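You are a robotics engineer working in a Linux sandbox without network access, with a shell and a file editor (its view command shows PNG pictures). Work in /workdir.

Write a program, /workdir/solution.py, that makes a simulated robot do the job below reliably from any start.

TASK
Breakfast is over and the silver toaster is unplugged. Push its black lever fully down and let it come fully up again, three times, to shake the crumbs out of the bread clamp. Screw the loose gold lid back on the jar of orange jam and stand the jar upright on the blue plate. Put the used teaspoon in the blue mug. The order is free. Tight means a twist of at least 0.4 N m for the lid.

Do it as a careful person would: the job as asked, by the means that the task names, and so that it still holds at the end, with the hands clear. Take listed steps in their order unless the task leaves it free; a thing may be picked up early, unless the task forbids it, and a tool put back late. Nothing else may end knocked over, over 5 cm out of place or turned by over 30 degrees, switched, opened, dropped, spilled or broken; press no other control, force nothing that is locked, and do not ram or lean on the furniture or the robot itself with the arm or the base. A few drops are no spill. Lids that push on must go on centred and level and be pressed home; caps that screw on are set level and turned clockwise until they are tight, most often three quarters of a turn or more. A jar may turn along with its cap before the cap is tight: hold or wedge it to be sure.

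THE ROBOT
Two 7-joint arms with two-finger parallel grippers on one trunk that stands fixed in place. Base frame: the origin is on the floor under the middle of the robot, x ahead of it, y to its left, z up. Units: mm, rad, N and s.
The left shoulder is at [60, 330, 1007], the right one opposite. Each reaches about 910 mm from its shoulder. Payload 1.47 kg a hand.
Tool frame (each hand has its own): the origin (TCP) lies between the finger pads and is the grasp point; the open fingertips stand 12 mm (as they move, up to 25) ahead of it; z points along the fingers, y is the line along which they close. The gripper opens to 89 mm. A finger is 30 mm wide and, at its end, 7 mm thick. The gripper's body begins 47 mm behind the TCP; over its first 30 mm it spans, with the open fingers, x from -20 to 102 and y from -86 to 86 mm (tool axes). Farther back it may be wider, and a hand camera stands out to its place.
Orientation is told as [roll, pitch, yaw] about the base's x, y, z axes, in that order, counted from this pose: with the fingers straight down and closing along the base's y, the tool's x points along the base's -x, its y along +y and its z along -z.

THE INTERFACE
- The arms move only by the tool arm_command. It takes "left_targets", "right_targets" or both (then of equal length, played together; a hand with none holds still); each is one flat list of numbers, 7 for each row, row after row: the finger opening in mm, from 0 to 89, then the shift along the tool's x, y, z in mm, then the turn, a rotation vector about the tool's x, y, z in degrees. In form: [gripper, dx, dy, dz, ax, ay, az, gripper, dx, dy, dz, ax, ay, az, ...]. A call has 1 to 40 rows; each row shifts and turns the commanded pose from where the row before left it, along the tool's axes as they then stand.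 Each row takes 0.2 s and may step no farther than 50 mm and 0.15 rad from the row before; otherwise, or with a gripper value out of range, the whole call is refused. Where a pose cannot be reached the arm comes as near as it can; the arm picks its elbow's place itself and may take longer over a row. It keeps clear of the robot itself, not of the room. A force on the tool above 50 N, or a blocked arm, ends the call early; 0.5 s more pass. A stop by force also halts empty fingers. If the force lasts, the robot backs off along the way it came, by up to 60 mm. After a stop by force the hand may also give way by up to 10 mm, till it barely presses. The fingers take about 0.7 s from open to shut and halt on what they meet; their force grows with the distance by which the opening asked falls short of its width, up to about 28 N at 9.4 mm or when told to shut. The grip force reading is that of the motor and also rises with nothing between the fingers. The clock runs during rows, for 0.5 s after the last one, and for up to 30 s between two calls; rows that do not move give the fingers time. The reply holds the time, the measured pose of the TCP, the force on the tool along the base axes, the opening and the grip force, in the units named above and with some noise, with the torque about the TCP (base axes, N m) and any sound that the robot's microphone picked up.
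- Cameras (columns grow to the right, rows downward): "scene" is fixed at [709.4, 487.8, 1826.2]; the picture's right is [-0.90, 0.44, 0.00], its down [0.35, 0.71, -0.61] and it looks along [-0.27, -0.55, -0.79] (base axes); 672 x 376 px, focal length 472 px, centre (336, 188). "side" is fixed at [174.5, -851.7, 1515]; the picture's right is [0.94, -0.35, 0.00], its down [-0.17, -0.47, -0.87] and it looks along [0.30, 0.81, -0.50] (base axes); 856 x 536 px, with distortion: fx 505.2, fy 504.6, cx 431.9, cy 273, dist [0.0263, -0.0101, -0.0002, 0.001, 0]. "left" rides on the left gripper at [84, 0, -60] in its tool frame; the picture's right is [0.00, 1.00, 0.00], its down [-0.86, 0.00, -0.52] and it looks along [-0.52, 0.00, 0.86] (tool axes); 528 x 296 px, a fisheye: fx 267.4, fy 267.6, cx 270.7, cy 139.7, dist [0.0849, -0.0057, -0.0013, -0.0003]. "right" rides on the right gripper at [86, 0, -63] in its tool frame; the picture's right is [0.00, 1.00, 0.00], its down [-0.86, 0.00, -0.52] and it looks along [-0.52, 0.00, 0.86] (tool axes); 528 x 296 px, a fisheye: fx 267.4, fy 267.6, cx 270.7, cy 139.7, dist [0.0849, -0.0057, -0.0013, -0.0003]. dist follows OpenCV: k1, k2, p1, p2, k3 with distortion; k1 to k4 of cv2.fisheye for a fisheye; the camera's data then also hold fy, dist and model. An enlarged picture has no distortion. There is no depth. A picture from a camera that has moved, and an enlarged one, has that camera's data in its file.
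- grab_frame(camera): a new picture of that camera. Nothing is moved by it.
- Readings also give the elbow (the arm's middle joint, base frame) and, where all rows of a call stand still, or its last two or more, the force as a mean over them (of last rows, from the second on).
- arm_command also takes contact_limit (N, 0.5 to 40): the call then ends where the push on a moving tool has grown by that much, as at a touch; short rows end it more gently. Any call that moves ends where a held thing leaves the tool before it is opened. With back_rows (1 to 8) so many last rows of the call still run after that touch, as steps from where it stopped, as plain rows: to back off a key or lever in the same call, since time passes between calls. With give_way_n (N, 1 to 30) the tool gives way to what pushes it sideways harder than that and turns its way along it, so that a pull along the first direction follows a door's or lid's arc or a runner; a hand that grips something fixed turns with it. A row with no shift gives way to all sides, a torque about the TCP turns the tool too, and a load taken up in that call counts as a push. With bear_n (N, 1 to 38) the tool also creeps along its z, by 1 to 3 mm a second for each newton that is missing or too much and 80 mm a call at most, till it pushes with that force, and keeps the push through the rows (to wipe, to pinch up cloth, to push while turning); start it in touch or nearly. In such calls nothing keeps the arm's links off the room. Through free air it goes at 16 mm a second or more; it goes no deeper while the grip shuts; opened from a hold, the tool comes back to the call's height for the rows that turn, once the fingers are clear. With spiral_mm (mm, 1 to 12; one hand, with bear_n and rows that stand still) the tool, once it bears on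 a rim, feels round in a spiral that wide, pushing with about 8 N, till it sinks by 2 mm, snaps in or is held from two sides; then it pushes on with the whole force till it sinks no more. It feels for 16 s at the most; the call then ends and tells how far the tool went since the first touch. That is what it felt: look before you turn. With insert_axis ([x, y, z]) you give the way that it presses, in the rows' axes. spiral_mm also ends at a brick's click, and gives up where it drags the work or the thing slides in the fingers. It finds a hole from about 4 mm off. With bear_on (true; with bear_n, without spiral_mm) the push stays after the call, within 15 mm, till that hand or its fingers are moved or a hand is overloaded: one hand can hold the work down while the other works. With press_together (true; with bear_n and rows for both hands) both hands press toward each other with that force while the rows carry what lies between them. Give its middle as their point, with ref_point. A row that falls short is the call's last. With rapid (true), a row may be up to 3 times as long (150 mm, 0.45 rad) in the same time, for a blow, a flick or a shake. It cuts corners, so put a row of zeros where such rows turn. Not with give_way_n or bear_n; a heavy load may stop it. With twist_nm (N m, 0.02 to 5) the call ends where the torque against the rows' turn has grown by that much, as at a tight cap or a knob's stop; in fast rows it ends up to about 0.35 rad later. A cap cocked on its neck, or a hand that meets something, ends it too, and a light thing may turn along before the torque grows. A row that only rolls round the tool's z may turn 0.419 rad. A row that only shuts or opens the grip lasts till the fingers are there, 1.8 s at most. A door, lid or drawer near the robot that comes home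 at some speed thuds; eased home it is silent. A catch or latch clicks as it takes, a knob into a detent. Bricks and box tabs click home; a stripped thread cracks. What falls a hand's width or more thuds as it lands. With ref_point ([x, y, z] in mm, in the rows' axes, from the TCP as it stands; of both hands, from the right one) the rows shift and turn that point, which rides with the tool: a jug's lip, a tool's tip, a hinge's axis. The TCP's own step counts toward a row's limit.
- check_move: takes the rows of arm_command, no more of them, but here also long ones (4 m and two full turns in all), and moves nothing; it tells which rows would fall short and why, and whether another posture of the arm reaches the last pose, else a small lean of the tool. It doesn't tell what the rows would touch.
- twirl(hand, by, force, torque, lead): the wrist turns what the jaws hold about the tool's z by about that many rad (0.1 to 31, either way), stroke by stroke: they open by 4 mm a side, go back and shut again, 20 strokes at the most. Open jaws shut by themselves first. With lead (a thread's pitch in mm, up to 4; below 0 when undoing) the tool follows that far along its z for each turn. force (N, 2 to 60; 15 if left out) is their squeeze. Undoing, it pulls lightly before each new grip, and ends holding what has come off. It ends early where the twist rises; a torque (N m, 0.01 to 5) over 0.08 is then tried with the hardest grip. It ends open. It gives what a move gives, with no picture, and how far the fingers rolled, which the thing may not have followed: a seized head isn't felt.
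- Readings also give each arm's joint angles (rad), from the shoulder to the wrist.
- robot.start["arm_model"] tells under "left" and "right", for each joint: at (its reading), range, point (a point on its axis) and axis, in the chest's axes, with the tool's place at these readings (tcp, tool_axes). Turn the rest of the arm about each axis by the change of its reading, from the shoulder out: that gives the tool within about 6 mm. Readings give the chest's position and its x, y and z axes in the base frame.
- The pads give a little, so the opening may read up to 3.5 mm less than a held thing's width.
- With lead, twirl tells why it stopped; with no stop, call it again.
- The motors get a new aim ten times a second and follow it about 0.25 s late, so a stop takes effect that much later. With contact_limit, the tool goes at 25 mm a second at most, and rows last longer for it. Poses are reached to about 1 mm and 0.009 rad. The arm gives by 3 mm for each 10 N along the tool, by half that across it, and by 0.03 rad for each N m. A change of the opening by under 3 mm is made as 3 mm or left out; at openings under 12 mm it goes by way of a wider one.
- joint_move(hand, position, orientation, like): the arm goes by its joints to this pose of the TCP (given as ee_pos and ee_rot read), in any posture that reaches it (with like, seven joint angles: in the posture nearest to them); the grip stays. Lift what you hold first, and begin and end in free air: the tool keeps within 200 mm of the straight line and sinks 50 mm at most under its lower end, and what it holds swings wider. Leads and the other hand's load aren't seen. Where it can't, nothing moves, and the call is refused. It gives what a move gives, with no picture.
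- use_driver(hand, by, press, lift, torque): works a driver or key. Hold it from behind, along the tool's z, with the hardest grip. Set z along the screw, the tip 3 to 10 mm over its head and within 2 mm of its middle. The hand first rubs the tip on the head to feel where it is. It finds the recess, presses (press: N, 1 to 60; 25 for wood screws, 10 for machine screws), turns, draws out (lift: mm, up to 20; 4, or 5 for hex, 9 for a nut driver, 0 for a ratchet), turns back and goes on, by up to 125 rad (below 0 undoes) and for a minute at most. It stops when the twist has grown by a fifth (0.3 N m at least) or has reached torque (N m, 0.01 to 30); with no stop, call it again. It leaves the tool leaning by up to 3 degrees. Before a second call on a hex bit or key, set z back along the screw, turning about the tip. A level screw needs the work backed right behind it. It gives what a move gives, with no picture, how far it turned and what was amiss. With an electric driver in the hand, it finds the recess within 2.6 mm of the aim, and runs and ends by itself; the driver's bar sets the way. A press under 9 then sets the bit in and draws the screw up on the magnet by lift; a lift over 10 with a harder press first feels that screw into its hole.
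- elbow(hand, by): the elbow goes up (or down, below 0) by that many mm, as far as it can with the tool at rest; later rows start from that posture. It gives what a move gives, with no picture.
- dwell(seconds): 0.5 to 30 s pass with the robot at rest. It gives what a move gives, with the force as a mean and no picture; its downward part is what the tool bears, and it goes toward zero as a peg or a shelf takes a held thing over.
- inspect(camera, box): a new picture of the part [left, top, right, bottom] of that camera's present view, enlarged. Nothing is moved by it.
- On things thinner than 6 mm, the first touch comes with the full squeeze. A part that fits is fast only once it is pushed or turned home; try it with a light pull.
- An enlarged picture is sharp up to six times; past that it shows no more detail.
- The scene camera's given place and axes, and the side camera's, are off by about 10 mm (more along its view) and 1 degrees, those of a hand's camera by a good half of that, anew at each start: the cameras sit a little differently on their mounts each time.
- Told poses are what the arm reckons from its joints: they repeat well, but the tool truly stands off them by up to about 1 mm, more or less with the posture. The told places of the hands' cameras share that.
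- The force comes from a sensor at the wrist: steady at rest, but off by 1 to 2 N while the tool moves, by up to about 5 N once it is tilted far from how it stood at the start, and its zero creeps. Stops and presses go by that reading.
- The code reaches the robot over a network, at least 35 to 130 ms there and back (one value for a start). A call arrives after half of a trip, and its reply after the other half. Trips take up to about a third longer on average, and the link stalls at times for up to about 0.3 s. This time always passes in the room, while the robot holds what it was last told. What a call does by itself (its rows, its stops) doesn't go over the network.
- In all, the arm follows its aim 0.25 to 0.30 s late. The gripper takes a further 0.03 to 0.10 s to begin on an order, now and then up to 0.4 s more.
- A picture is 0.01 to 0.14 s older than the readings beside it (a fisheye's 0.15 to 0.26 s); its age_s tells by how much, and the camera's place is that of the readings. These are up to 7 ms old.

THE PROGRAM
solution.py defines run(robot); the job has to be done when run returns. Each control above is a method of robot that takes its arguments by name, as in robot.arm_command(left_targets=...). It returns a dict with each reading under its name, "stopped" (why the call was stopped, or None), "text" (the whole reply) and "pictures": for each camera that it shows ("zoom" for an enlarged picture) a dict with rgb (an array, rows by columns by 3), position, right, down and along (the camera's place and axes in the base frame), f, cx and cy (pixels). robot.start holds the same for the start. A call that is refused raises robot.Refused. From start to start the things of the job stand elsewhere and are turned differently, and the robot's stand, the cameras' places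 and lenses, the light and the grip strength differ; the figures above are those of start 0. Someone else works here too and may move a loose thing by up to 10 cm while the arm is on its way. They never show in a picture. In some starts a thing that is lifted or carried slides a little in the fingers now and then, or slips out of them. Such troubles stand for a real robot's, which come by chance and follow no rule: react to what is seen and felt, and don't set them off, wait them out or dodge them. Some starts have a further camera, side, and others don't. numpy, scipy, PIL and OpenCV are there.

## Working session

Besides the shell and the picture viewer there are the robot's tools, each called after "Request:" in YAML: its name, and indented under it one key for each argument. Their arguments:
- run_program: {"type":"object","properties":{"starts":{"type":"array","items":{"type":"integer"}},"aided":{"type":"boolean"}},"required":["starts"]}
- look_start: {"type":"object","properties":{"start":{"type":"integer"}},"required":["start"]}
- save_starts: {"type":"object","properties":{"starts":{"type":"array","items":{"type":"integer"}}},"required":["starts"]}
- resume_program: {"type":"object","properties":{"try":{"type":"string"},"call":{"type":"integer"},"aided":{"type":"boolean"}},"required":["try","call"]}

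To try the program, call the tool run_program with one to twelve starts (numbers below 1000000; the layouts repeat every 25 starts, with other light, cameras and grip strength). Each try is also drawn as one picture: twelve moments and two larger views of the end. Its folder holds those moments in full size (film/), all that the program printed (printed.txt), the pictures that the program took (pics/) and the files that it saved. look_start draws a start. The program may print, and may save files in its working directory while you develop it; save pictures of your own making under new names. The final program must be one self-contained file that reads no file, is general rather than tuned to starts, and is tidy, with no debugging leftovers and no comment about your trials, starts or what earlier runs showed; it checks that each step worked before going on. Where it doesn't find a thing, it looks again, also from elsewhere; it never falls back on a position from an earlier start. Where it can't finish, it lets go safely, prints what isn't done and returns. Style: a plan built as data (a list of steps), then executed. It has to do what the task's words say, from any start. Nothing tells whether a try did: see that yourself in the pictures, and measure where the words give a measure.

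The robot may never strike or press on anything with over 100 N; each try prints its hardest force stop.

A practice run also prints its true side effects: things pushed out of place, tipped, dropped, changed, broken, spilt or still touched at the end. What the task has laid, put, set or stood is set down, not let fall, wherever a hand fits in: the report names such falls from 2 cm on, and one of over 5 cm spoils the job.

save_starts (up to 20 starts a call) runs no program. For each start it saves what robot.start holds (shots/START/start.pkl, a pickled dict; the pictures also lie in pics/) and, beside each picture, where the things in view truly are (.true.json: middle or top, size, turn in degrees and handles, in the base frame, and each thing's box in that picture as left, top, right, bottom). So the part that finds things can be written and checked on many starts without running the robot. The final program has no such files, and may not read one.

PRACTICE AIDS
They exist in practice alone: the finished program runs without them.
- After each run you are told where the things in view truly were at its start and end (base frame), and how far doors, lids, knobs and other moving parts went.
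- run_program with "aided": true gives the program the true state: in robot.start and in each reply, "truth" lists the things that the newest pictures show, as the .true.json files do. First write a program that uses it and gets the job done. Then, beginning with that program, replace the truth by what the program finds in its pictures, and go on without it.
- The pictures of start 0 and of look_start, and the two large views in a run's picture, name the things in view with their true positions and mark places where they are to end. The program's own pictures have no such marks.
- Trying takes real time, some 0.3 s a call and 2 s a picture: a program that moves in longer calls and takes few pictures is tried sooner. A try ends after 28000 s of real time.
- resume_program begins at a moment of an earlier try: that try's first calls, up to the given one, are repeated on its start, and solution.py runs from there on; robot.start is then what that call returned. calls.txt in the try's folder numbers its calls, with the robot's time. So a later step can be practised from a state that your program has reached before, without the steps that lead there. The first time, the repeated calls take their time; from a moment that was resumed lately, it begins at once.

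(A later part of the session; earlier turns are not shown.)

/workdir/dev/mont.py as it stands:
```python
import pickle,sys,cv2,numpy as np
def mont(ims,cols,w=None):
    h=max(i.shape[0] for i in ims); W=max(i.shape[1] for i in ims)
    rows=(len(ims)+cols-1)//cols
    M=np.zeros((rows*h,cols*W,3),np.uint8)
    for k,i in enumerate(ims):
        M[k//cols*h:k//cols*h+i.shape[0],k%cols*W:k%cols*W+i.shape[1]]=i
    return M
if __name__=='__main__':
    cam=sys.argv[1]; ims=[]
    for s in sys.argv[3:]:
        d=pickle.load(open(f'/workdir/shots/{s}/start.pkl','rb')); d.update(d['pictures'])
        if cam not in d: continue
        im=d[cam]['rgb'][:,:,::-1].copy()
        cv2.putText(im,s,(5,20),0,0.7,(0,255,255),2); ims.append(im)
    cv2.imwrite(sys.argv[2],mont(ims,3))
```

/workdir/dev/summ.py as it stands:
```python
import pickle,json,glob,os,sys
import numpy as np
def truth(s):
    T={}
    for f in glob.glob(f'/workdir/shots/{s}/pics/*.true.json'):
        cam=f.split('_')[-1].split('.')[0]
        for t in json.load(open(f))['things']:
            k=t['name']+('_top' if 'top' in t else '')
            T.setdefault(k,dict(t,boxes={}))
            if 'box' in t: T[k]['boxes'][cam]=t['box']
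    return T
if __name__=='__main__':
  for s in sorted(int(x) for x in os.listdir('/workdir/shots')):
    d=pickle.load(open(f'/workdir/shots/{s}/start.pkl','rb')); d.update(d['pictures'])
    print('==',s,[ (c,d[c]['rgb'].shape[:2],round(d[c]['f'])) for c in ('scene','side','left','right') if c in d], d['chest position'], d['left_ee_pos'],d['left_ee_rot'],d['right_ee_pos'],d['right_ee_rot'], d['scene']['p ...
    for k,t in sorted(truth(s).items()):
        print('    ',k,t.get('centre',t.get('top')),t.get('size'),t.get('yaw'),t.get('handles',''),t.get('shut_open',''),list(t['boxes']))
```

```bash
cd /workdir; python3 dev/summ.py | sed -n '/== 20/,$p' | cut -c1-150; python3 dev/mont.py right dev/m1.png 0 1 2 3 4 5 6 7 8 9 10 11
cat > dev/lib0.py <<'E'
import numpy as np, cv2, pickle, time
from scipy.spatial.transform import Rotation as Rot
R0=np.diag([-1.,1.,-1.])
def rot_of(rpy): return Rot.from_euler('xyz',rpy).as_matrix()@R0
def rpy_of(R): return Rot.from_matrix(R@R0.T).as_euler('xyz')
def tool(yaw=0,pitch=0,roll=0):
    return rot_of(np.radians([roll,pitch,yaw]))
class Bot:
    def __init__(s,robot):
        s.r=robot; s.last=robot.start; s.grip={h:min(89,s.last[h+'_width']) for h in('left','right')}; s.n=0
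    def pose(s,h): return np.array(s.last[h+'_ee_pos']),rot_of(s.last[h+'_ee_rot'])
    def rows(s,h,p1,R1=None,g=None,step=40,astep=0.13,frm=None):
        p0,Ra=frm if frm is not None else s.pose(h)
        R1=Ra if R1 is None else R1
        g=s.grip[h] if g is None else g
        rv=Rot.from_matrix(Ra.T@R1).as_rotvec(); d=np.array(p1,float)-p0
        n=int(max(1,np.ceil(np.linalg.norm(d)/step),np.ceil(np.linalg.norm(rv)/astep)))
        out=[];R=Ra
        for i in range(n):
            out.append([g,*(R.T@d/n),*np.degrees(rv/n)]); R=R@Rot.from_rotvec(rv/n).as_matrix()
        return out
    def send(s,h,rows,**kw):
        s.grip[h]=rows[-1][0]
        for i in range(0,len(rows),40):
            s.last=s.r.arm_command(**{h+'_targets':[float(x) for r in rows[i:i+40] for x in r]},**kw)
            if s.last['stopped']: break
        s.show(h); return s.last
    def go(s,h,p,R=None,g=None,step=40,astep=0.13,**kw):
        return s.send(h,s.rows(h,p,R,g,step,astep),**kw)
    def hand(s,h,g): return s.send(h,[[g,0,0,0,0,0,0]])
    def show(s,h):
        l=s.last
        print(h,'t',l['t'],l[h+'_ee_pos'],np.round(np.degrees(l[h+'_ee_rot']),1),'F',l[h+'_force'],'T',l[h+'_ft_torque'],'w',l[h+'_width'],l[h+'_grasp_force'],'q',l[h+'_joint angles'],'STOP' if l['stopped'] else '',l['stopped'] or '')
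    def note(s):
        print('   >>',[x for x in s.last['text'].split('\n') if not x.startswith(('left_','right_','chest','t:'))])
    def snap(s,name,cam,box=None):
        r=s.r.grab_frame(camera=cam) if box is None else s.r.inspect(camera=cam,box=[int(b) for b in box])
        p=list(r['pictures'].values())[0]
        pickle.dump(dict(p,reply={k:v for k,v in r.items() if k!='pictures'},state={k:v for k,v in s.last.items() if k!='pictures'}),open(f'{name}.pkl','wb'))
        cv2.imwrite(f'{name}.png',p['rgb'][:,:,::-1]); return r
def project(p,P):
    P=np.atleast_2d(P)-p['position']; x,y,z=P@p['right'],P@p['down'],P@p['along']
    fy=p.get('fy',p['f'])
    if p.get('model')=='fisheye':
        r=np.hypot(x,y)+1e-9; t=np.arctan2(r,z); k=p['dist']; d=t*(1+k[0]*t**2+k[1]*t**4+k[2]*t**6+k[3]*t**8)/r
        return np.c_[p['cx']+p['f']*x*d,p['cy']+fy*y*d]
    return np.c_[p['cx']+p['f']*x/z,p['cy']+fy*y/z]
def box_at(p,P,w):
    u,v=project(p,P)[0]; H,W=p['rgb'].shape[:2]; h=w*H/W
    l=np.clip(u-w/2,0,W-w); t=np.clip(v-h/2,0,H-h); return [l,t,l+w,t+h]
def things(rep): return {t['name']+('_top' if 'top' in t else ''):t for t in rep.get('truth',[])}
E
cat > dev/e1.py <<'E'
def run(robot):
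    b=Bot(robot); print(robot.start.get('truth'))
    print([m for m in dir(robot) if not m.startswith('_')])
    t=time.time()
    r=b.go('right',[480,-130,1150],tool(0)); print(time.time()-t, r.keys(), r['pictures'].keys()); print(r['text'])
    r=b.go('left',[560,150,1200],tool(0)); 
    b.snap('a_left','left'); 
    r=b.snap('a_side','side'); print(r.keys(), r['text'])
    S=robot.start['pictures']
    r=b.snap('z_side_right','side',box_at(S['side'],[480,-130,1230],300)); print(r['text'],{k:(v if k!='rgb' else v.shape) for k,v in r['pictures']['zoom'].items()})
    b.go('right',[480,-130,1150],tool(-90))
    b.snap('z_side_right90','side',box_at(S['side'],[480,-130,1230],300))
    b.hand('right',0)
    b.snap('z_side_right90c','side',box_at(S['side'],[480,-130,1230],300))
    b.snap('a_right_closed','right')
    b.go('left',[560,120,1150],tool(0,-35))
    r=b.snap('b_left','left'); p=r['pictures']['left']
    r=b.snap('z_toaster','left',box_at(p,[770,70,1030],400)); print({k:(v if k!='rgb' else v.shape) for k,v in r['pictures']['zoom'].items()})
    r=b.snap('z_lever','left',box_at(p,[762,70,1078],120)); print({k:(v if k!='rgb' else v.shape) for k,v in r['pictures']['zoom'].items()})
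    b.snap('z_side_toaster','side',box_at(S['side'],[800,70,1030],200))
    b.snap('z_side_jar','side',box_at(S['side'],[530,-70,966],150))
    b.snap('z_side_spoon','side',box_at(S['side'],[430,-412,922],150))
    print(robot.check_move(right_targets=[89,0,0,200,0,0,0,89,0,500,0,0,0,0])['text'])
E
cat dev/lib0.py dev/e1.py > solution.py
```

```text
== 20 [('scene', (376, 672), 397), ('side', (536, 856), 724), ('left', (296, 528), 267), ('right', (296, 528), 267)] [-0.1, 0.1, 1007.0] [285.3, 518.3
     apricot jam jar [671.0, -54.0, 966.0] [72.0, 72.0, 103.0] -109.0   ['side', 'scene', 'right', 'left']
     first tripod leg [404.0, 615.0, 930.0] None None [[367.0, 616.0, 926.0]] [0.0, 52.0] ['side', 'right', 'left']
     lid [500.0, 20.0, 922.0] [61.0, 61.0, 14.0] -90.0   ['side', 'scene', 'right', 'left']
     mug [426.0, -379.0, 962.0] [116.0, 78.0, 95.0] 126.0 [[395.0, -335.0, 970.0]]  ['side', 'scene', 'right', 'left']
     mug blue_top [437.0, -393.0, 922.0] [51.0, 51.0] 126.0   []
     second tripod leg [408.0, 572.0, 928.0] None None [[371.0, 567.0, 926.0]] [0.0, 52.0] ['side', 'right', 'left']
     side plate_top [473.0, 271.0, 921.0] [117.0, 117.0] -119.0   []
     teaspoon [409.0, -20.0, 922.0] [140.0, 29.0, 14.0] -99.0 [[412.0, -1.0, 922.0]]  ['side', 'scene', 'right', 'left']
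     third tripod leg [405.0, 585.0, 958.0] None None [[368.0, 580.0, 958.0]] [0.0, 52.0] ['side', 'right', 'left']
     toaster lever [881.0, 70.0, 1041.0] None None [[762.0, 70.0, 1078.0]] [0.0, 76.0] ['side', 'scene', 'right', 'left']
== 21 [('scene', (376, 672), 516), ('side', (536, 856), 724), ('left', (296, 528), 267), ('right', (296, 528), 267)] [0.0, -0.0, 1007.0] [353.3, 169.7
     apricot jam jar [716.0, -80.0, 966.0] [72.0, 72.0, 103.0] -154.0   ['side', 'scene', 'right', 'left']
     lid [450.0, 20.0, 922.0] [61.0, 61.0, 14.0] -90.0   ['side', 'scene', 'right', 'left']
     mug [491.0, -127.0, 962.0] [116.0, 78.0, 95.0] 78.0 [[502.0, -74.0, 970.0]]  ['side', 'scene', 'right', 'left']
     mug blue_top [487.0, -144.0, 922.0] [51.0, 51.0] 78.0   []
     side plate [431.0, 353.0, 925.0] [200.0, 197.0, 20.0] -109.0   ['side', 'scene', 'right', 'left']
     side plate_top [431.0, 353.0, 921.0] [117.0, 117.0] -109.0   []
     teaspoon [619.0, -113.0, 922.0] [140.0, 29.0, 14.0] 76.0 [[615.0, -132.0, 922.0]]  ['side', 'scene', 'right', 'left']
     toaster lever [831.0, 70.0, 1041.0] None None [[712.0, 70.0, 1078.0]] [0.0, 76.0] ['side', 'scene', 'left']
== 22 [('scene', (376, 672), 516), ('side', (536, 856), 526), ('left', (296, 528), 267), ('right', (296, 528), 267)] [-0.0, -0.1, 1007.0] [278.4, 159.
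     apricot jam jar [694.0, 75.0, 966.0] [72.0, 72.0, 103.0] -13.0   ['side', 'scene', 'right', 'left']
     lid [500.0, 20.0, 922.0] [61.0, 61.0, 14.0] -90.0   ['side', 'scene', 'right', 'left']
     mug blue_top [765.0, -291.0, 922.0] [51.0, 51.0] -178.0   []
     side plate [483.0, 218.0, 925.0] [200.0, 197.0, 20.0] 72.0   ['side', 'scene', 'right', 'left']
     side plate_top [483.0, 218.0, 921.0] [117.0, 117.0] 72.0   []
     teaspoon [514.0, -154.0, 922.0] [140.0, 29.0, 14.0] 85.0 [[512.0, -173.0, 922.0]]  ['side', 'scene', 'right', 'left']
     toaster lever [881.0, 70.0, 1041.0] None None [[762.0, 70.0, 1078.0]] [0.0, 76.0] ['side', 'scene', 'right', 'left']
== 23 [('scene', (376, 672), 473), ('side', (536, 856), 570), ('left', (296, 528), 267), ('right', (296, 528), 267)] [0.0, -0.1, 1007.0] [351.8, 172.4
     apricot jam jar [670.0, 11.0, 966.0] [72.0, 72.0, 103.0] 99.0   ['side', 'scene', 'right', 'left']
     lid [500.0, 20.0, 922.0] [61.0, 61.0, 14.0] -90.0   ['side', 'scene', 'right', 'left']
     mug blue_top [754.0, -155.0, 922.0] [51.0, 51.0] -141.0   []
     side plate [478.0, 204.0, 925.0] [200.0, 197.0, 20.0] 144.0   ['side', 'scene', 'right', 'left']
     side plate_top [478.0, 204.0, 921.0] [117.0, 117.0] 144.0   []
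     teaspoon [558.0, -221.0, 922.0] [140.0, 29.0, 14.0] -83.0 [[555.0, -202.0, 922.0]]  ['side', 'scene', 'right', 'left']
     toaster lever [881.0, 70.0, 1041.0] None None [[762.0, 70.0, 1078.0]] [0.0, 76.0] ['side', 'scene', 'left']
== 24 [('scene', (376, 672), 362), ('side', (536, 856), 653), ('left', (296, 528), 267), ('right', (296, 528), 267)] [-0.0, 0.1, 1006.9] [289.8, 137.2
     apricot jam jar [654.0, 35.0, 966.0] [72.0, 72.0, 103.0] -106.0   ['side', 'scene', 'right', 'left']
     lid [450.0, 20.0, 922.0] [61.0, 61.0, 14.0] -90.0   ['side', 'scene', 'right', 'left']
     mug [480.0, -329.0, 962.0] [116.0, 78.0, 95.0] 174.0 [[427.0, -324.0, 970.0]]  ['side', 'scene', 'right', 'left']
     mug blue_top [498.0, -331.0, 922.0] [51.0, 51.0] 174.0   []
     side plate [459.0, 240.0, 925.0] [200.0, 197.0, 20.0] 95.0   ['side', 'scene', 'right', 'left']
     side plate_top [459.0, 240.0, 921.0] [117.0, 117.0] 95.0   []
     teaspoon [418.0, -139.0, 922.0] [140.0, 29.0, 14.0] -49.0 [[405.0, -124.0, 922.0]]  ['side', 'scene', 'right', 'left']
     toaster lever [831.0, 70.0, 1041.0] None None [[712.0, 70.0, 1078.0]] [0.0, 76.0] ['side', 'scene', 'right', 'left']
```

View /workdir/dev/m1.png

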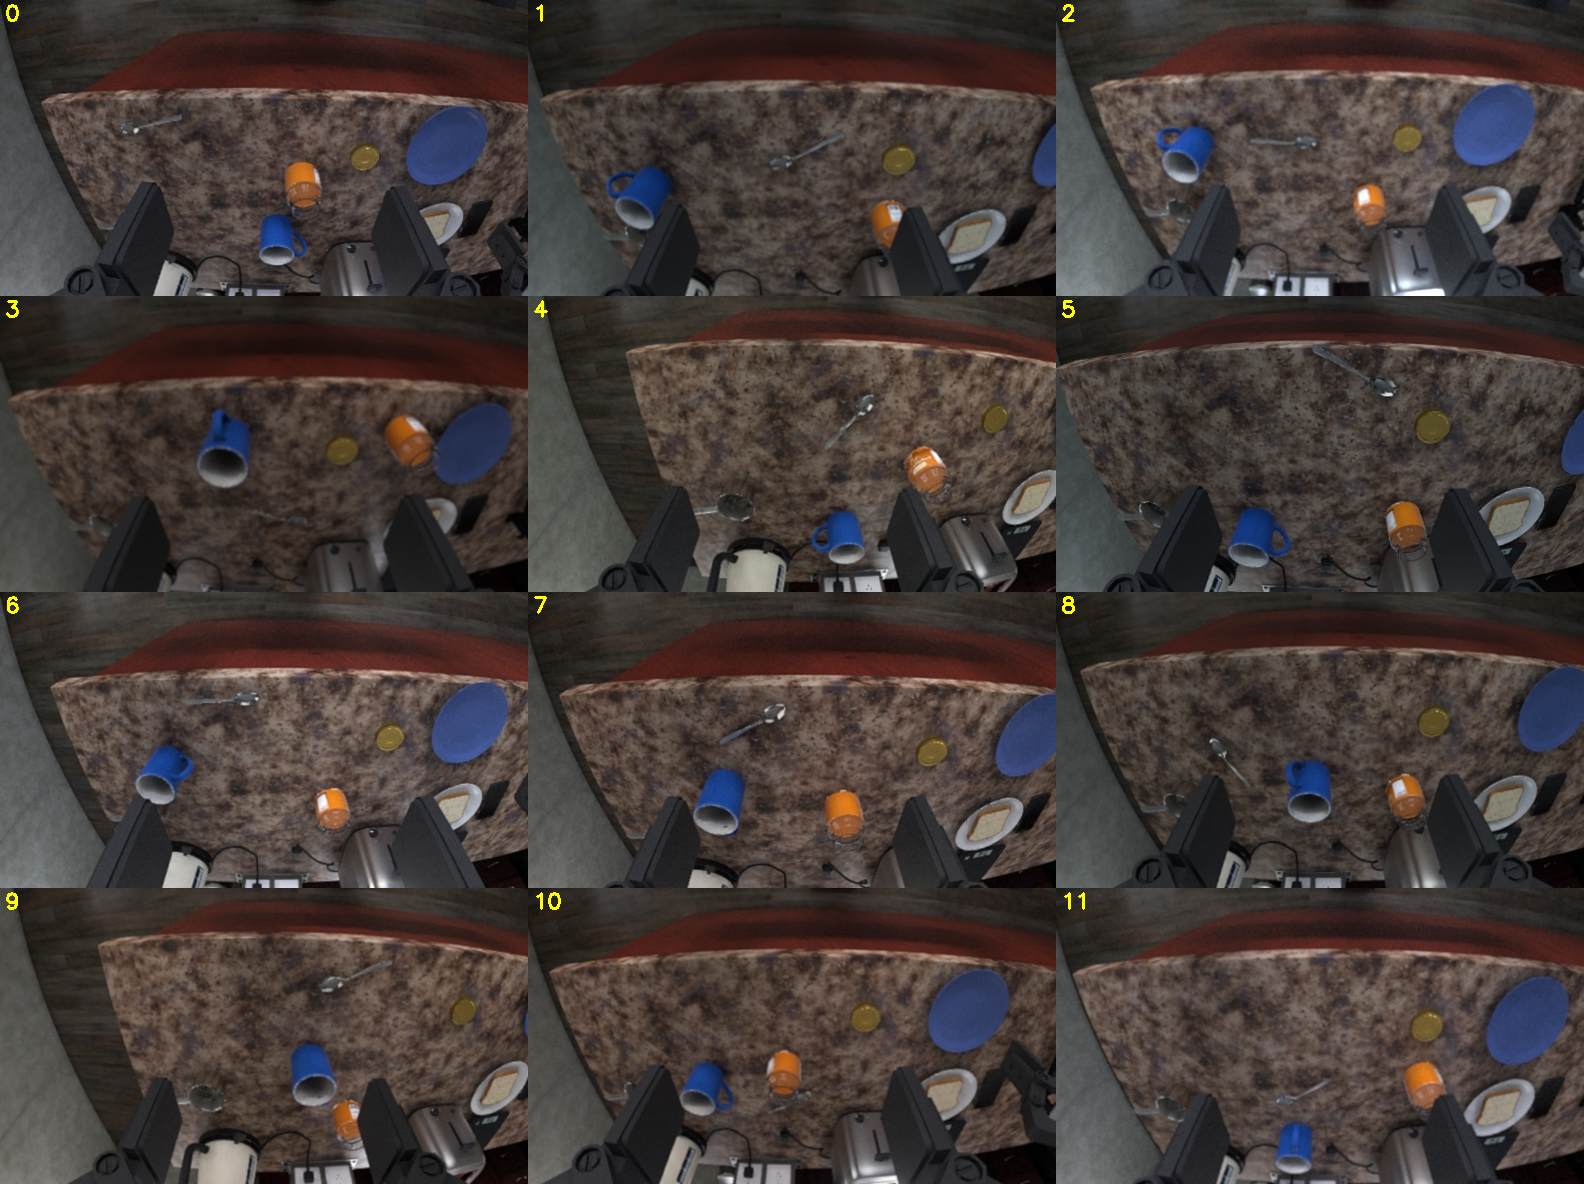

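Request:
run_program:
  starts: [0]
  aided: true

```text
start 0: the program ran to its end; ended at 12 s after 18 calls; force stops 0; side effects: none; picture: runs/003_start0/film.png
truly, at the start (base frame, mm): toaster lever middle [881.0, 70.0, 1041.0], slid to -0.0 (shut 0.0, open 76.0); apricot jam jar middle [552.0, -107.0, 966.0], turned 132.0 degrees; side plate top [470.0, 205.0, 921.0], turned -168.0 degrees; teaspoon middle [430.0, -412.0, 922.0], turned -80.0 degrees; mug blue top [713.0, -156.0, 922.0], turned 72.0 degrees; side plate middle [470.0, 205.0, 925.0], turned -168.0 degrees; lid middle [500.0, 20.0, 922.0], turned -90.0 degrees
truly, at the end (base frame, mm): toaster lever middle [881.0, 70.0, 1041.0], slid to -0.0 (shut 0.0, open 76.0); apricot jam jar middle [552.0, -107.0, 966.0], turned 132.0 degrees; side plate top [470.0, 205.0, 921.0], turned -168.0 degrees; teaspoon middle [430.0, -412.0, 922.0], turned -80.0 degrees; mug blue top [713.0, -156.0, 922.0], turned 72.0 degrees; lid middle [500.0, 20.0, 922.0], turned -90.0 degrees; side plate middle [470.0, 205.0, 925.0], turned -168.0 degrees; toaster cancel button middle [775.0, 100.0, 953.0], slid to -0.0 (shut 0.0, open 2.0); toaster browning dial middle [772.0, 40.0, 953.0], turned to 100.0 degrees (shut 0.0, open 250.0); mug middle [718.0, -139.0, 962.0], turned 72.0 degrees; slice of bread middle [733.0, 264.0, 928.0]; side plate middle [734.0, 265.0, 925.0], turned -90.0 degrees; toaster middle [912.0, 70.0, 1010.0], turned -90.0 degrees; kitchen scale tare button middle [871.0, 257.0, 934.0], slid to -0.0 (shut 0.0, open 2.0); mobile phone middle [730.0, 430.0, 919.0], turned -84.0 degrees; toaster cord middle [898.0, -76.0, 949.0]
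truly, parts that move: toaster lever slides from 0 (shut) to 76 (open) mm: -0 at the start, -0 to -0 on the way, -0 at the end; toaster browning dial turns from 0 (shut) to 250 (open) degrees: 100 at the start, 100 to 100 on the way, 100 at the end; toaster cancel button slides from 0 (shut) to 2 (open) mm: -0 at the start, -0 to -0 on the way, -0 at the end; kitchen scale tare button slides from 0 (shut) to 2 (open) mm: -0 at the start, -0 to -0 on the way, -0 at the end
 the tool's z of", 'chest position', 'chest axes', 'truth', 'pictures']) dict_keys([])
t: 2.1
left_ee_pos: [377.6, 103.3, 1237.5]
left_ee_rot: [0.0, 0.0, -0.002]
left_force: [-0.1, -0.1, 0.0]
left_ft_torque: [0.03, 0.0, -0.01]
left_width: 88.8
left_grasp_force: 0.0
left_joint angles: [0.616, -0.134, 0.003, 1.389, 0.0, 1.888, -2.524]
left_elbow: [70.0, 322.1, 1303.9]
right_ee_pos: [480.9, -130.2, 1149.4]
right_ee_rot: [-0.002, 0.002, 0.0]
right_force: [-0.1, -0.3, -0.6]
right_ft_torque: [0.03, -0.04, 0.0]
right_width: 88.8
right_grasp_force: 0.0
right_joint angles: [0.824, 0.0, -0.38, 1.515, 0.0, 1.628, -2.698]
right_elbow: [108.1, -307.1, 1299.8]
right joints allow a turn about the tool's z of: [5.76, -0.349]
chest position: [-0.0, 0.0, 1007.2]
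chest axes: [[1.0, 0.0, -0.0001], [0.0, 1.0, 0.0], [0.0001, 0.0, 1.0]]
left t 3.9 [559.6, 150.0, 1200.3] [-0.1  0.1 -0.1] F [0.0, 0.3, 0.2] T [-0.04, 0.01, 0.0] w 88.8 0.0 q [0.415, 0.386, -0.119, 0.845, 0.049, 1.915, -2.82]  
dict_keys(['stopped', 'text', 'taken', 'truth', 'pictures']) taken
2.86 times; it has an f, cx and cy of its own {'position': array([ 174.5, -851.7, 1515. ]), 'right': array([ 0.9372, -0.3489,  0.    ]), 'down': array([-0.1743, -0.4682, -0.8662]), 'along': array([ 0.3022,  0.8118, -0.4996]), 'f': 1445.4, 'cx': 368.3, 'cy': 522.2, 'age_s': 0.115, 'rgb': (537, 856, 3)}
right t 7.6 [480.2, -129.6, 1150.3] [ -0.1  -0.1 -89.9] F [0.0, -0.1, 0.0] T [0.0, 0.0, 0.01] w 88.8 0.0 q [0.782, 0.0, -0.337, 1.513, -0.002, 1.63, -1.127]  
right t 9.2 [480.2, -129.5, 1150.3] [ -0.1  -0.1 -89.8] F [0.0, -0.3, -0.1] T [0.03, 0.01, 0.01] w 0.0 22.2 q [0.782, 0.0, -0.337, 1.513, -0.002, 1.63, -1.129]  
left t 11.1 [560.4, 120.4, 1150.5] [  0.3 -34.8  -0.3] F [0.2, 0.1, -0.1] T [-0.02, 0.04, -0.03] w 88.8 0.0 q [0.527, -0.178, -0.037, 1.932, -0.372, 0.874, -2.489]  
{'position': array([ 456.7,  121.1, 1152.5]), 'right': array([0.0011, 1.    , 0.005 ]), 'down': array([ 0.4076, -0.0051,  0.9131]), 'along': array([ 0.9131,  0.001 , -0.4076]), 'f': 273.5, 'cx': 336.9, 'cy': 244.5, 'age_s': 0.208, 'rgb': (528, 528, 3)}
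{'position': array([ 456.7,  121.1, 1152.5]), 'right': array([0.0012, 1.    , 0.0048]), 'down': array([ 0.4076, -0.0049,  0.9131]), 'along': array([ 9.131e-01,  8.000e-04, -4.077e-01]), 'f': 1111.0, 'cx': 458.6, 'cy': 54.3, 'age_s': 0.214, 'rgb': (528, 528, 3)}
right hand would fall short: row 2 (row 2: the arm is stretched; short by 253.0 mm and 0.0 rad; no clear posture reaches the last pose from here)
```

```bash
cd /workdir; ls runs; ls -R runs/003_start0 | head -80; head -c 2500 runs/003_start0/printed.txt; cat runs/003_start0/calls.txt | cut -c1-200
```

```text
003_start0
runs/003_start0:
a_left.pkl
a_left.png
a_right_closed.pkl
a_right_closed.png
a_side.pkl
a_side.png
b_left.pkl
b_left.png
calls.txt
film
film.png
pics
printed.txt
solution.py
z_lever.pkl
z_lever.png
z_side_jar.pkl
z_side_jar.png
z_side_right.pkl
z_side_right.png
z_side_right90.pkl
z_side_right90.png
z_side_right90c.pkl
z_side_right90c.png
z_side_spoon.pkl
z_side_spoon.png
z_side_toaster.pkl
z_side_toaster.png
z_toaster.pkl
z_toaster.png

runs/003_start0/film:
00_0s.png
01_0s.png
02_0s.png
03_8s.png
04_8s.png
05_8s.png
06_8s.png
07_8s.png
08_8s.png
09_12s.png
10_12s.png
11_12s.png

runs/003_start0/pics:
000_left.json
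000_left.png
000_right.json
000_right.png
000_scene.json
000_scene.png
000_side.json
000_side.png
003_left.json
003_left.png
004_side.json
004_side.png
005_zoom.json
005_zoom.png
008_zoom.json
008_zoom.png
010_zoom.json
010_zoom.png
011_right.json
011_right.png
013_left.json
013_left.png
014_zoom.json
014_zoom.png
015_zoom.json
015_zoom.png
016_zoom.json
016_zoom.png
017_zoom.json
017_zoom.png
018_zoom.json
018_zoom.png
[{'name': 'toaster lever', 'centre': [881.0, 70.0, 1041.0], 'handles': [[762.0, 70.0, 1078.0]], 'moves': 'slides', 'axis': [0.0, 0.0, -1.0], 'now': -0.0, 'shut_open': [0.0, 76.0]}, {'name': 'apricot jam jar', 'centre': [552.0, -107.0, 966.0], 'size': [72.0, 72.0, 103.0], 'yaw': 132.0, 'tilt': 0, 'foot_top_z': [915.0, 1018.0]}, {'name': 'side plate', 'top': [470.0, 205.0, 921.0], 'size': [117.0, 117.0], 'yaw': -168.0}, {'name': 'teaspoon', 'centre': [430.0, -412.0, 922.0], 'size': [140.0, 29.0, 14.0], 'yaw': -80.0, 'tilt': 0, 'foot_top_z': [915.0, 929.0], 'handles': [[427.0, -393.0, 922.0]]}, {'name': 'mug blue', 'top': [713.0, -156.0, 922.0], 'size': [51.0, 51.0], 'yaw': 72.0}, {'name': 'side plate', 'centre': [470.0, 205.0, 925.0], 'size': [200.0, 197.0, 20.0], 'yaw': -168.0, 'tilt': 0, 'foot_top_z': [915.0, 935.0]}, {'name': 'lid', 'centre': [500.0, 20.0, 922.0], 'size': [61.0, 61.0, 14.0], 'yaw': -90.0, 'tilt': 0, 'foot_top_z': [915.0, 929.0]}]
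['Refused', 'start']
right t 2.1 [480.9, -130.2, 1149.4] [-0.1  0.1  0. ] F [-0.1, -0.3, -0.6] T [0.03, -0.04, 0.0] w 88.8 0.0 q [0.824, 0.0, -0.38, 1.515, 0.0, 1.628, -2.698]  
0.9394400119781494 dict_keys(['stopped', 'text', 't', 'left_ee_pos', 'left_ee_rot', 'left_force', 'left_ft_torque', 'left_width', 'left_grasp_force', 'left_joint angles', 'left_elbow', 'right_ee_pos', 'right_ee_rot', 'right_force', 'right_ft_torque', 'right_width', 'right_grasp_force', 'right_joint angles', 'right_elbow', "right joints allow a turn about the tool's z of", 'chest position', 'chest axes', 'truth', 'pictures']) dict_keys([])
t: 2.1
left_ee_pos: [377.6, 103.3, 1237.5]
left_ee_rot: [0.0, 0.0, -0.002]
left_force: [-0.1, -0.1, 0.0]
left_ft_torque: [0.03, 0.0, -0.01]
left_width: 88.8
left_grasp_force: 0.0
left_joint angles: [0.616, -0.134, 0.003, 1.389, 0.0, 1.888, -2.524]
left_elbow: [70.0, 322.1, 1303.9]
right_ee_pos: [480.9, -130.2, 1149.4]
right_ee_rot: [-0.002, 0.002, 0.0]
right_force: [-0.1, -0.3, -0.6]
right_ft_torque: [0.03, -0.04, 0.0]
right_width: 88.8
right_grasp_force: 0.0
right_joint angles: [0.824, 0.0, -0.38, 1.515, 0.0, 1.628, -2.698]
right_elbow: [108.1, -307.1, 1299.8]
right joints allow a turn about the tool's z of: [5.76, -0.349]
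chest position: [-0.0, 0.0, 1007.2]
chest axes: [[1.0, 0.0, -0.0001], [0.0, 1.0, 0.0], [0.0001, 0.0, 1.0]]
left t 3.9 [559.6, 150.0, 1200.3] [-0.1  0.1 -0.1] F [0.0, 0.3, 0.2] T [-0.04, 0.01, 0.0] w 88.8 0.0 q [0.415, 0.386, -0.119, 0.845, 0.049, 1.915, -2.82]  
dict_keys(['stopped', 1 2.1 s arm_command
2 3.9 s arm_command
3 4.0 s grab_frame
4 4.1 s grab_frame
5 4.3 s inspect
6 7.6 s arm_command
7 7.7 s inspect
8 9.2 s arm_command
9 9.3 s inspect
10 9.5 s grab_frame
11 11.1 s arm_command
12 11.2 s grab_frame
13 11.4 s inspect
14 11.5 s inspect
15 11.7 s inspect
16 11.8 s inspect
17 12.0 s inspect
18 12.1 s check_move
```

```bash
cd /workdir; cat > dev/mm.py <<'E'
import sys,cv2
sys.path.insert(0,'/workdir/dev')
from mont import mont
import os
cols=int(sys.argv[1]); sc=float(os.environ.get('SC',1))
ims=[]
for f in sys.argv[2:]:
    im=cv2.imread(f)
    if sc!=1: im=cv2.resize(im,None,fx=sc,fy=sc,interpolation=cv2.INTER_AREA)
    cv2.putText(im,f.replace('runs/','').replace('/pics','')[-34:],(3,14),0,0.45,(0,255,255),1); ims.append(im)
cv2.imwrite('/workdir/dev/m.png',mont(ims,cols))
E
R=runs/003_start0; python3 dev/mm.py 2 $R/z_side_right.png $R/z_side_right90.png $R/z_side_right90c.png $R/z_side_toaster.png $R/z_side_jar.png $R/z_side_spoon.png; cp dev/m.png dev/m1.png; python3 dev/mm.py 3 $R/z_toaster.png $R/z_lever.png $R/a_right_closed.png
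```

```text
(no output)
```

View /workdir/dev/m1.png

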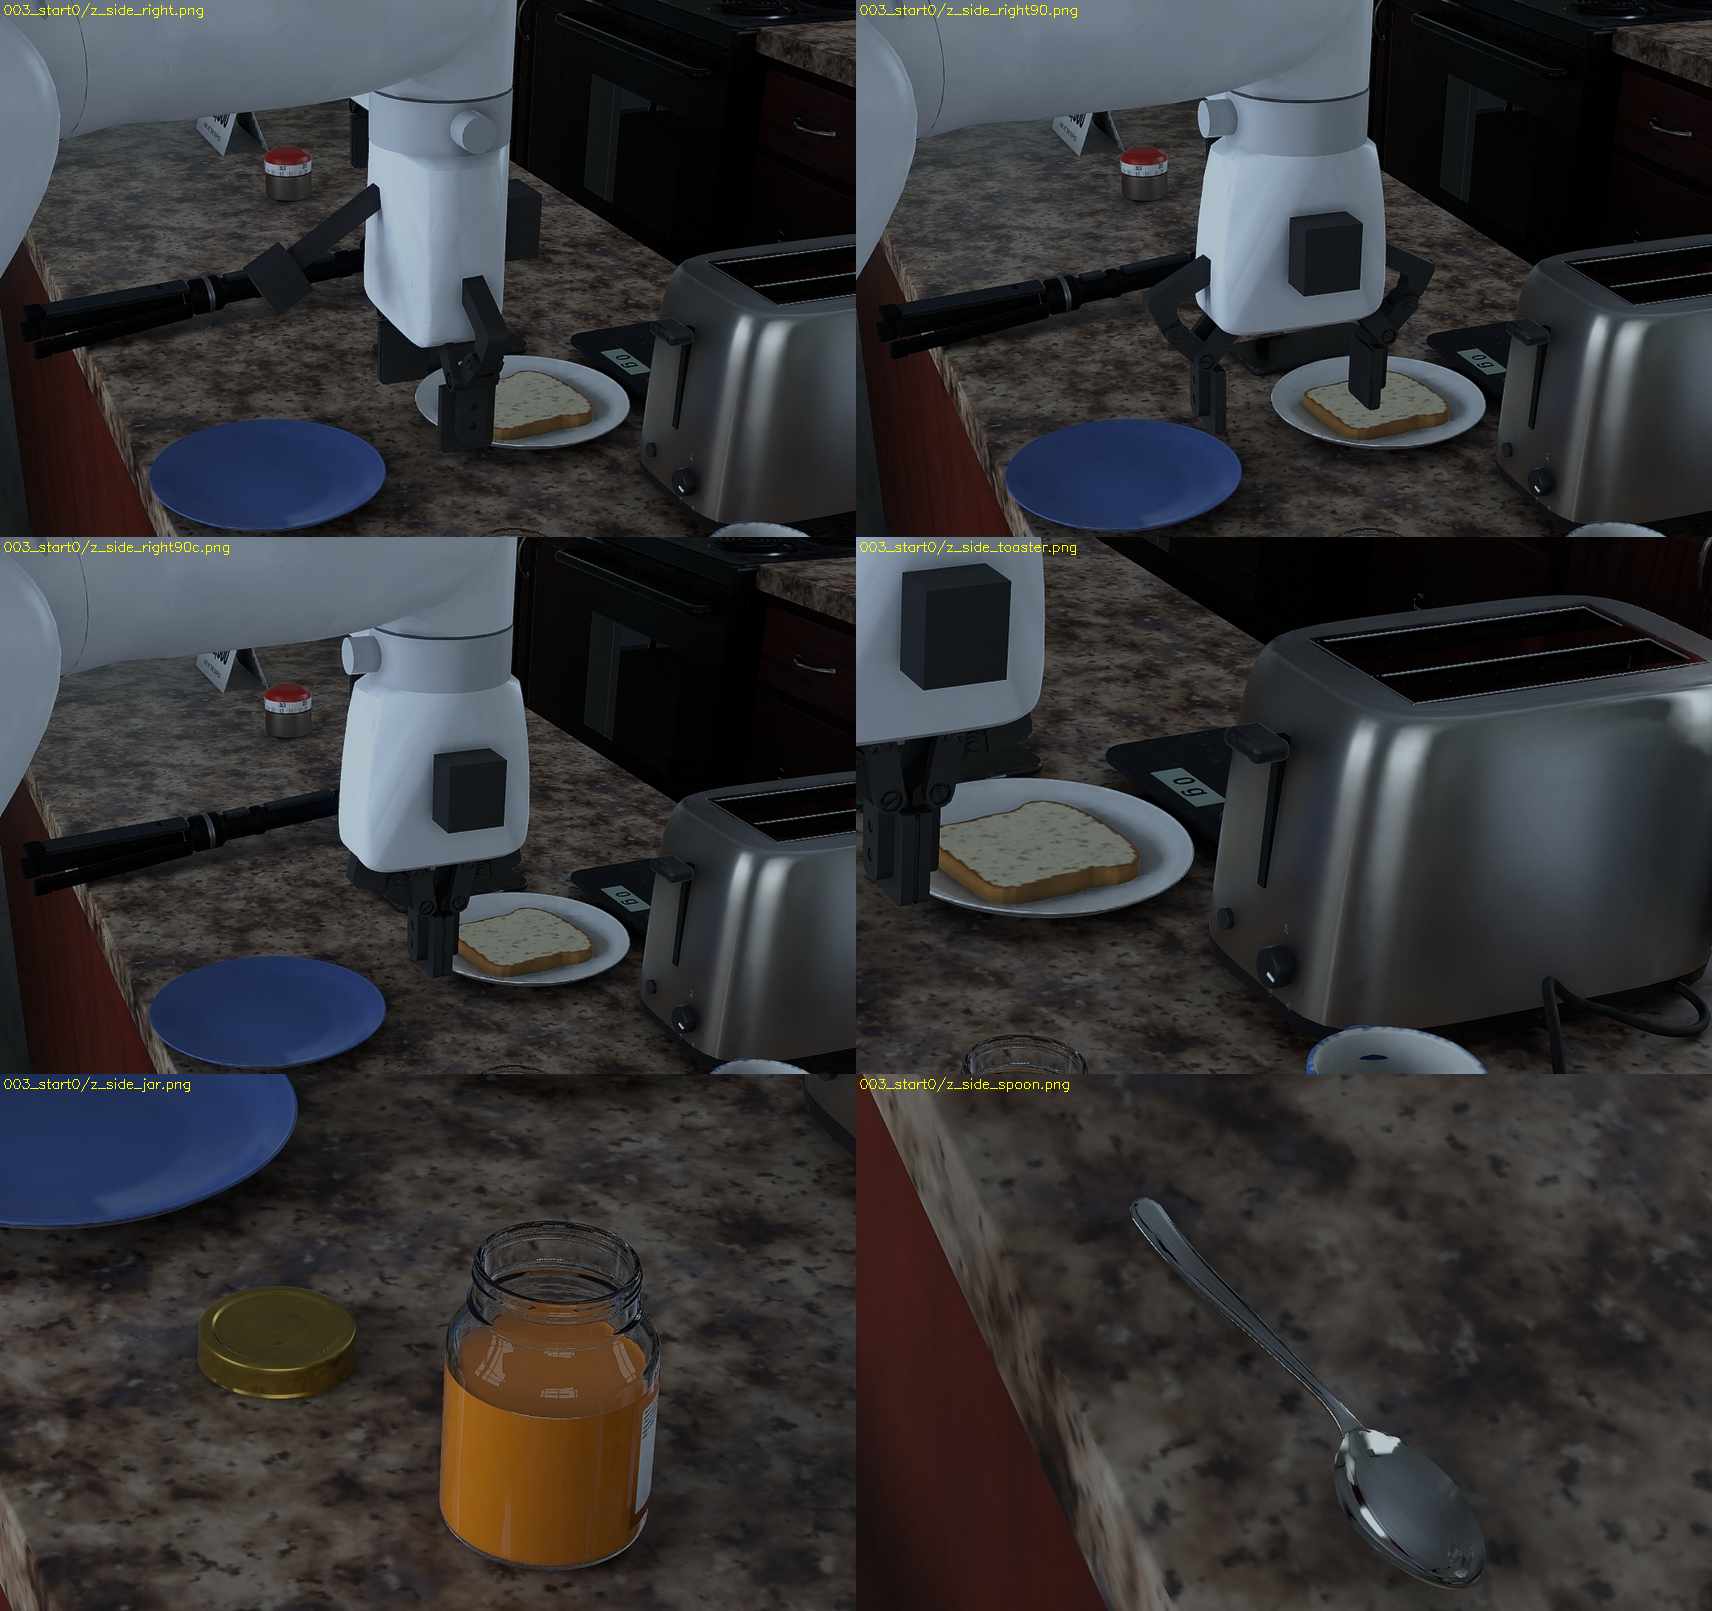

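View /workdir/dev/m.png

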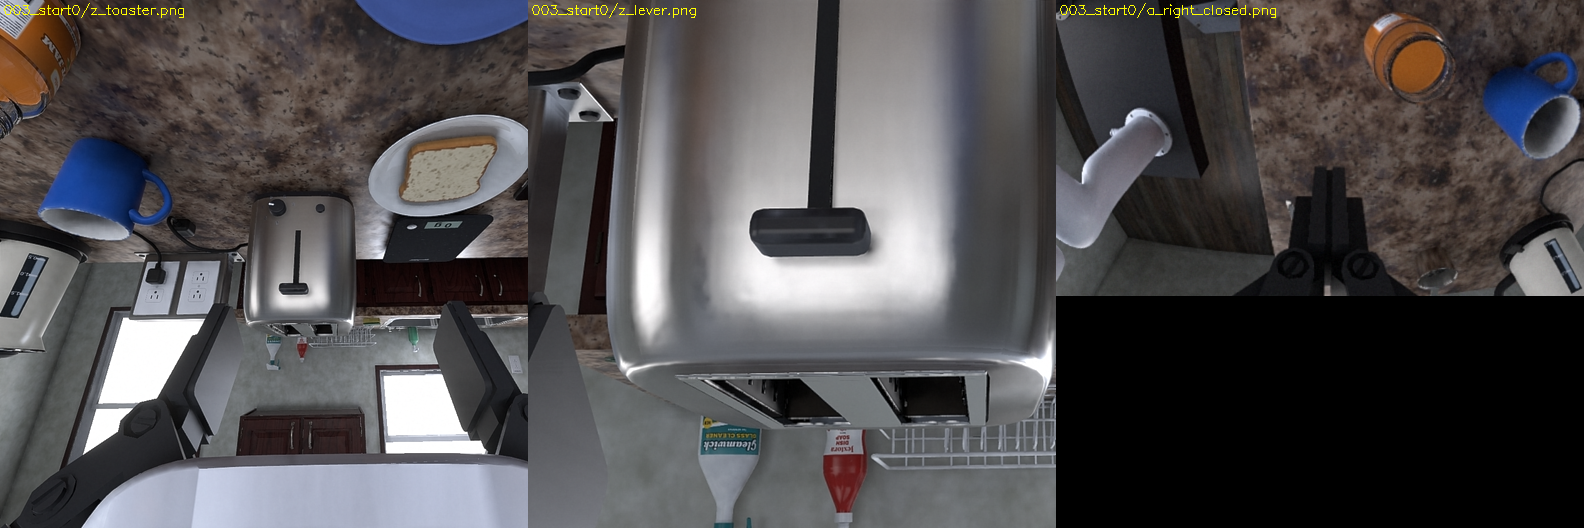

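```bash
cd /workdir; cat > dev/e2.py <<'E'
def run(robot):
    b=Bot(robot); T=things(robot.start); S=robot.start['pictures']
    lid=np.array(T['lid']['centre']); jar=np.array(T['apricot jam jar']['centre'])
    def tr(name):
        r=b.snap(name,'side',box_at(S['side'],[jar[0],jar[1],1000],150)); t=things(r)
        print('   TRUTH',{k:(v['centre'],v.get('yaw'),v.get('tilt'),v.get('foot_top_z')) for k,v in t.items() if 'jar' in k or 'lid' in k})
    b.go('left',[350,350,1250])
    h='right'; R=tool(-90)
    b.go(h,[lid[0],lid[1],1120],R); b.snap('lid_hi','right')
    b.go(h,[lid[0],lid[1],980],R); b.snap('lid_lo','right')
    b.go(h,[lid[0],lid[1],937.5],R,step=15)
    b.hand(h,0); b.note()
    b.go(h,[lid[0],lid[1],1080],R); b.note(); b.snap('lid_held','right')
    b.go(h,[jar[0],jar[1],1080],R)
    b.go(h,[jar[0],jar[1],1048],R); tr('s1'); b.snap('lid_over','right')
    b.go(h,[jar[0],jar[1],1020],R,step=2,contact_limit=5); b.note(); tr('s2')
    b.last=robot.dwell(seconds=0.5); b.show(h)
    b.go(h,b.pose(h)[0],tool(15)); b.note(); tr('s3')
    for i in range(12):
        b.send(h,[[0,0,0,0,0,0,10]]*3,bear_n=8,twist_nm=0.5); b.note(); tr(f't{i}')
        if b.last['stopped']: break
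E
cat dev/lib0.py dev/e2.py > solution.py
```

```text
(no output)
```

Request:
run_program:
  starts: [0]
  aided: true

```text
start 0: the program ran to its end; ended at 40 s after 42 calls; force stops 0; side effects: jam jar/cap is still touched; picture: runs/004_start0/film.png
truly, at the start (base frame, mm): toaster lever middle [881.0, 70.0, 1041.0], slid to -0.0 (shut 0.0, open 76.0); apricot jam jar middle [552.0, -107.0, 966.0], turned 132.0 degrees; side plate top [470.0, 205.0, 921.0], turned -168.0 degrees; teaspoon middle [430.0, -412.0, 922.0], turned -80.0 degrees; mug blue top [713.0, -156.0, 922.0], turned 72.0 degrees; side plate middle [470.0, 205.0, 925.0], turned -168.0 degrees; lid middle [500.0, 20.0, 922.0], turned -90.0 degrees
truly, at the end (base frame, mm): toaster lever middle [881.0, 70.0, 1041.0], slid to -0.0 (shut 0.0, open 76.0); apricot jam jar middle [553.0, -109.0, 967.0], turned 125.0 degrees; side plate top [470.0, 205.0, 921.0], turned -168.0 degrees; teaspoon middle [430.0, -412.0, 922.0], turned -80.0 degrees; mug blue top [713.0, -156.0, 922.0], turned 72.0 degrees; lid middle [553.0, -109.0, 1015.0], turned 15.0 degrees; mug middle [718.0, -139.0, 962.0], turned 72.0 degrees; toaster browning dial middle [772.0, 40.0, 953.0], turned to 100.0 degrees (shut 0.0, open 250.0); toaster cancel button middle [775.0, 100.0, 953.0], slid to -0.0 (shut 0.0, open 2.0); side plate middle [470.0, 205.0, 925.0], turned -168.0 degrees; toaster plug middle [880.0, -151.0, 927.0], turned -90.0 degrees; toaster cord middle [898.0, -76.0, 949.0]; third tripod leg middle [405.0, 585.0, 958.0], turned to 2.7 degrees (shut 0.0, open 52.0); second tripod leg middle [408.0, 572.0, 928.0], turned to 2.2 degrees (shut 0.0, open 52.0); toaster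 middle [912.0, 70.0, 1010.0], turned -90.0 degrees; first tripod leg middle [404.0, 615.0, 930.0], turned to 7.7 degrees (shut 0.0, open 52.0)
truly, parts that move: toaster lever slides from 0 (shut) to 76 (open) mm: -0 at the start, -0 to -0 on the way, -0 at the end; third tripod leg turns from 0 (shut) to 52 (open) degrees: 2.7 at the start, 2.7 to 2.7 on the way, 2.7 at the end; second tripod leg turns from 0 (shut) to 52 (open) degrees: 2.2 at the start, 2.2 to 2.2 on the way, 2.2 at the end; first tripod leg turns from 0 (shut) to 52 (open) degrees: 7.7 at the start, 7.7 to 7.7 on the way, 7.7 at the end; toaster browning dial turns from 0 (shut) to 250 (open) degrees: 100 at the start, 100 to 100 on the way, 100 at the end; toaster cancel button slides from 0 (shut) to 2 (open) mm: -0 at the start, -0 to -0 on the way, -0 at the end
right joints allow a turn about the tool's z of: [2.967, -3.142]"]
   TRUTH {'apricot jam jar': ([555.0, -107.0, 967.0], -136.0, 0, [915.0, 1018.0]), 'lid': ([555.0, -107.0, 1016.0], -165.0, 0, [1009.0, 1023.0])}
right t 32.6 [554.0, -106.2, 1029.3] [ -0.3   0.5 165.2] F [0.8, 0.4, 8.0] T [-0.26, 0.01, 0.06] w 60.5 28.1 q [0.639, 0.216, -0.243, 1.602, 0.052, 1.319, 0.646]  
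   >> ["right joints allow a turn about the tool's z of: [2.443, -3.665]"]
   TRUTH {'apricot jam jar': ([555.0, -107.0, 967.0], -138.0, 0, [915.0, 1018.0]), 'lid': ([555.0, -107.0, 1015.0], 165.0, 0, [1008.0, 1023.0])}
right t 34.0 [554.2, -106.1, 1029.0] [ -0.5   0.3 135.2] F [1.5, 0.7, 8.0] T [-0.08, 0.01, 0.06] w 60.5 27.9 q [0.67, 0.218, -0.279, 1.602, 0.061, 1.318, 1.166]  
   >> ["right joints allow a turn about the tool's z of: [1.92, -4.189]"]
   TRUTH {'apricot jam jar': ([556.0, -107.0, 967.0], -139.0, 0, [915.0, 1018.0]), 'lid': ([555.0, -107.0, 1015.0], 135.0, 0, [1008.0, 1022.0])}
right t 35.5 [554.1, -109.0, 1029.0] [ -0.5   0.2 105.1] F [1.9, -3.2, 8.5] T [-0.15, 0.05, 0.09] w 60.5 28.1 q [0.702, 0.22, -0.318, 1.604, 0.065, 1.321, 1.682]  
   >> ["right joints allow a turn about the tool's z of: [1.396, -4.712]"]
   TRUTH {'apricot jam jar': ([555.0, -111.0, 967.0], -150.0, 0, [915.0, 1019.0]), 'lid': ([555.0, -111.0, 1015.0], 105.0, 0, [1008.0, 1022.0])}
right t 36.9 [552.7, -107.5, 1028.8] [-0.2 -0.2 75.2] F [-0.8, -2.4, 9.1] T [-0.05, 0.24, 0.12] w 60.5 27.7 q [0.735, 0.223, -0.354, 1.602, 0.082, 1.325, 2.197]  
   >> ["right joints allow a turn about the tool's z of: [0.873, -5.236]"]
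   TRUTH {'apricot jam jar': ([553.0, -109.0, 966.0], -178.0, 0, [915.0, 1018.0]), 'lid': ([553.0, -109.0, 1015.0], 75.0, 0, [1008.0, 1022.0])}
right t 38.3 [553.2, -107.0, 1028.8] [-0.2 -0.6 45.2] F [0.1, -0.4, 8.0] T [-0.06, 0.06, 0.08] w 60.5 28.4 q [0.77, 0.223, -0.394, 1.607, 0.089, 1.318, 2.717]  
   >> ["right joints allow a turn about the tool's z of: [0.349, -5.76]"]
   TRUTH {'apricot jam jar': ([553.0, -108.0, 966.0], 153.0, 0, [915.0, 1018.0]), 'lid': ([553.0, -108.0, 1015.0], 45.0, 0, [1008.0, 1022.0])}
right t 39.7 [553.6, -107.8, 1028.3] [ 0.3 -0.4 14.8] F [1.7, -0.2, 7.2] T [0.2, 0.03, 0.03] w 60.5 27.4 q [1.295, 0.37, -1.059, 1.595, 0.333, 1.365, 3.081]  
   >> ["right joints allow a turn about the tool's z of: [0.349, -6.283]"]
   TRUTH {'apricot jam jar': ([553.0, -109.0, 967.0], 125.0, 0, [915.0, 1018.0]), 'lid': ([553.0, -108.0, 1015.0], 15.0, 0, [1008.0, 1022.0])}
```

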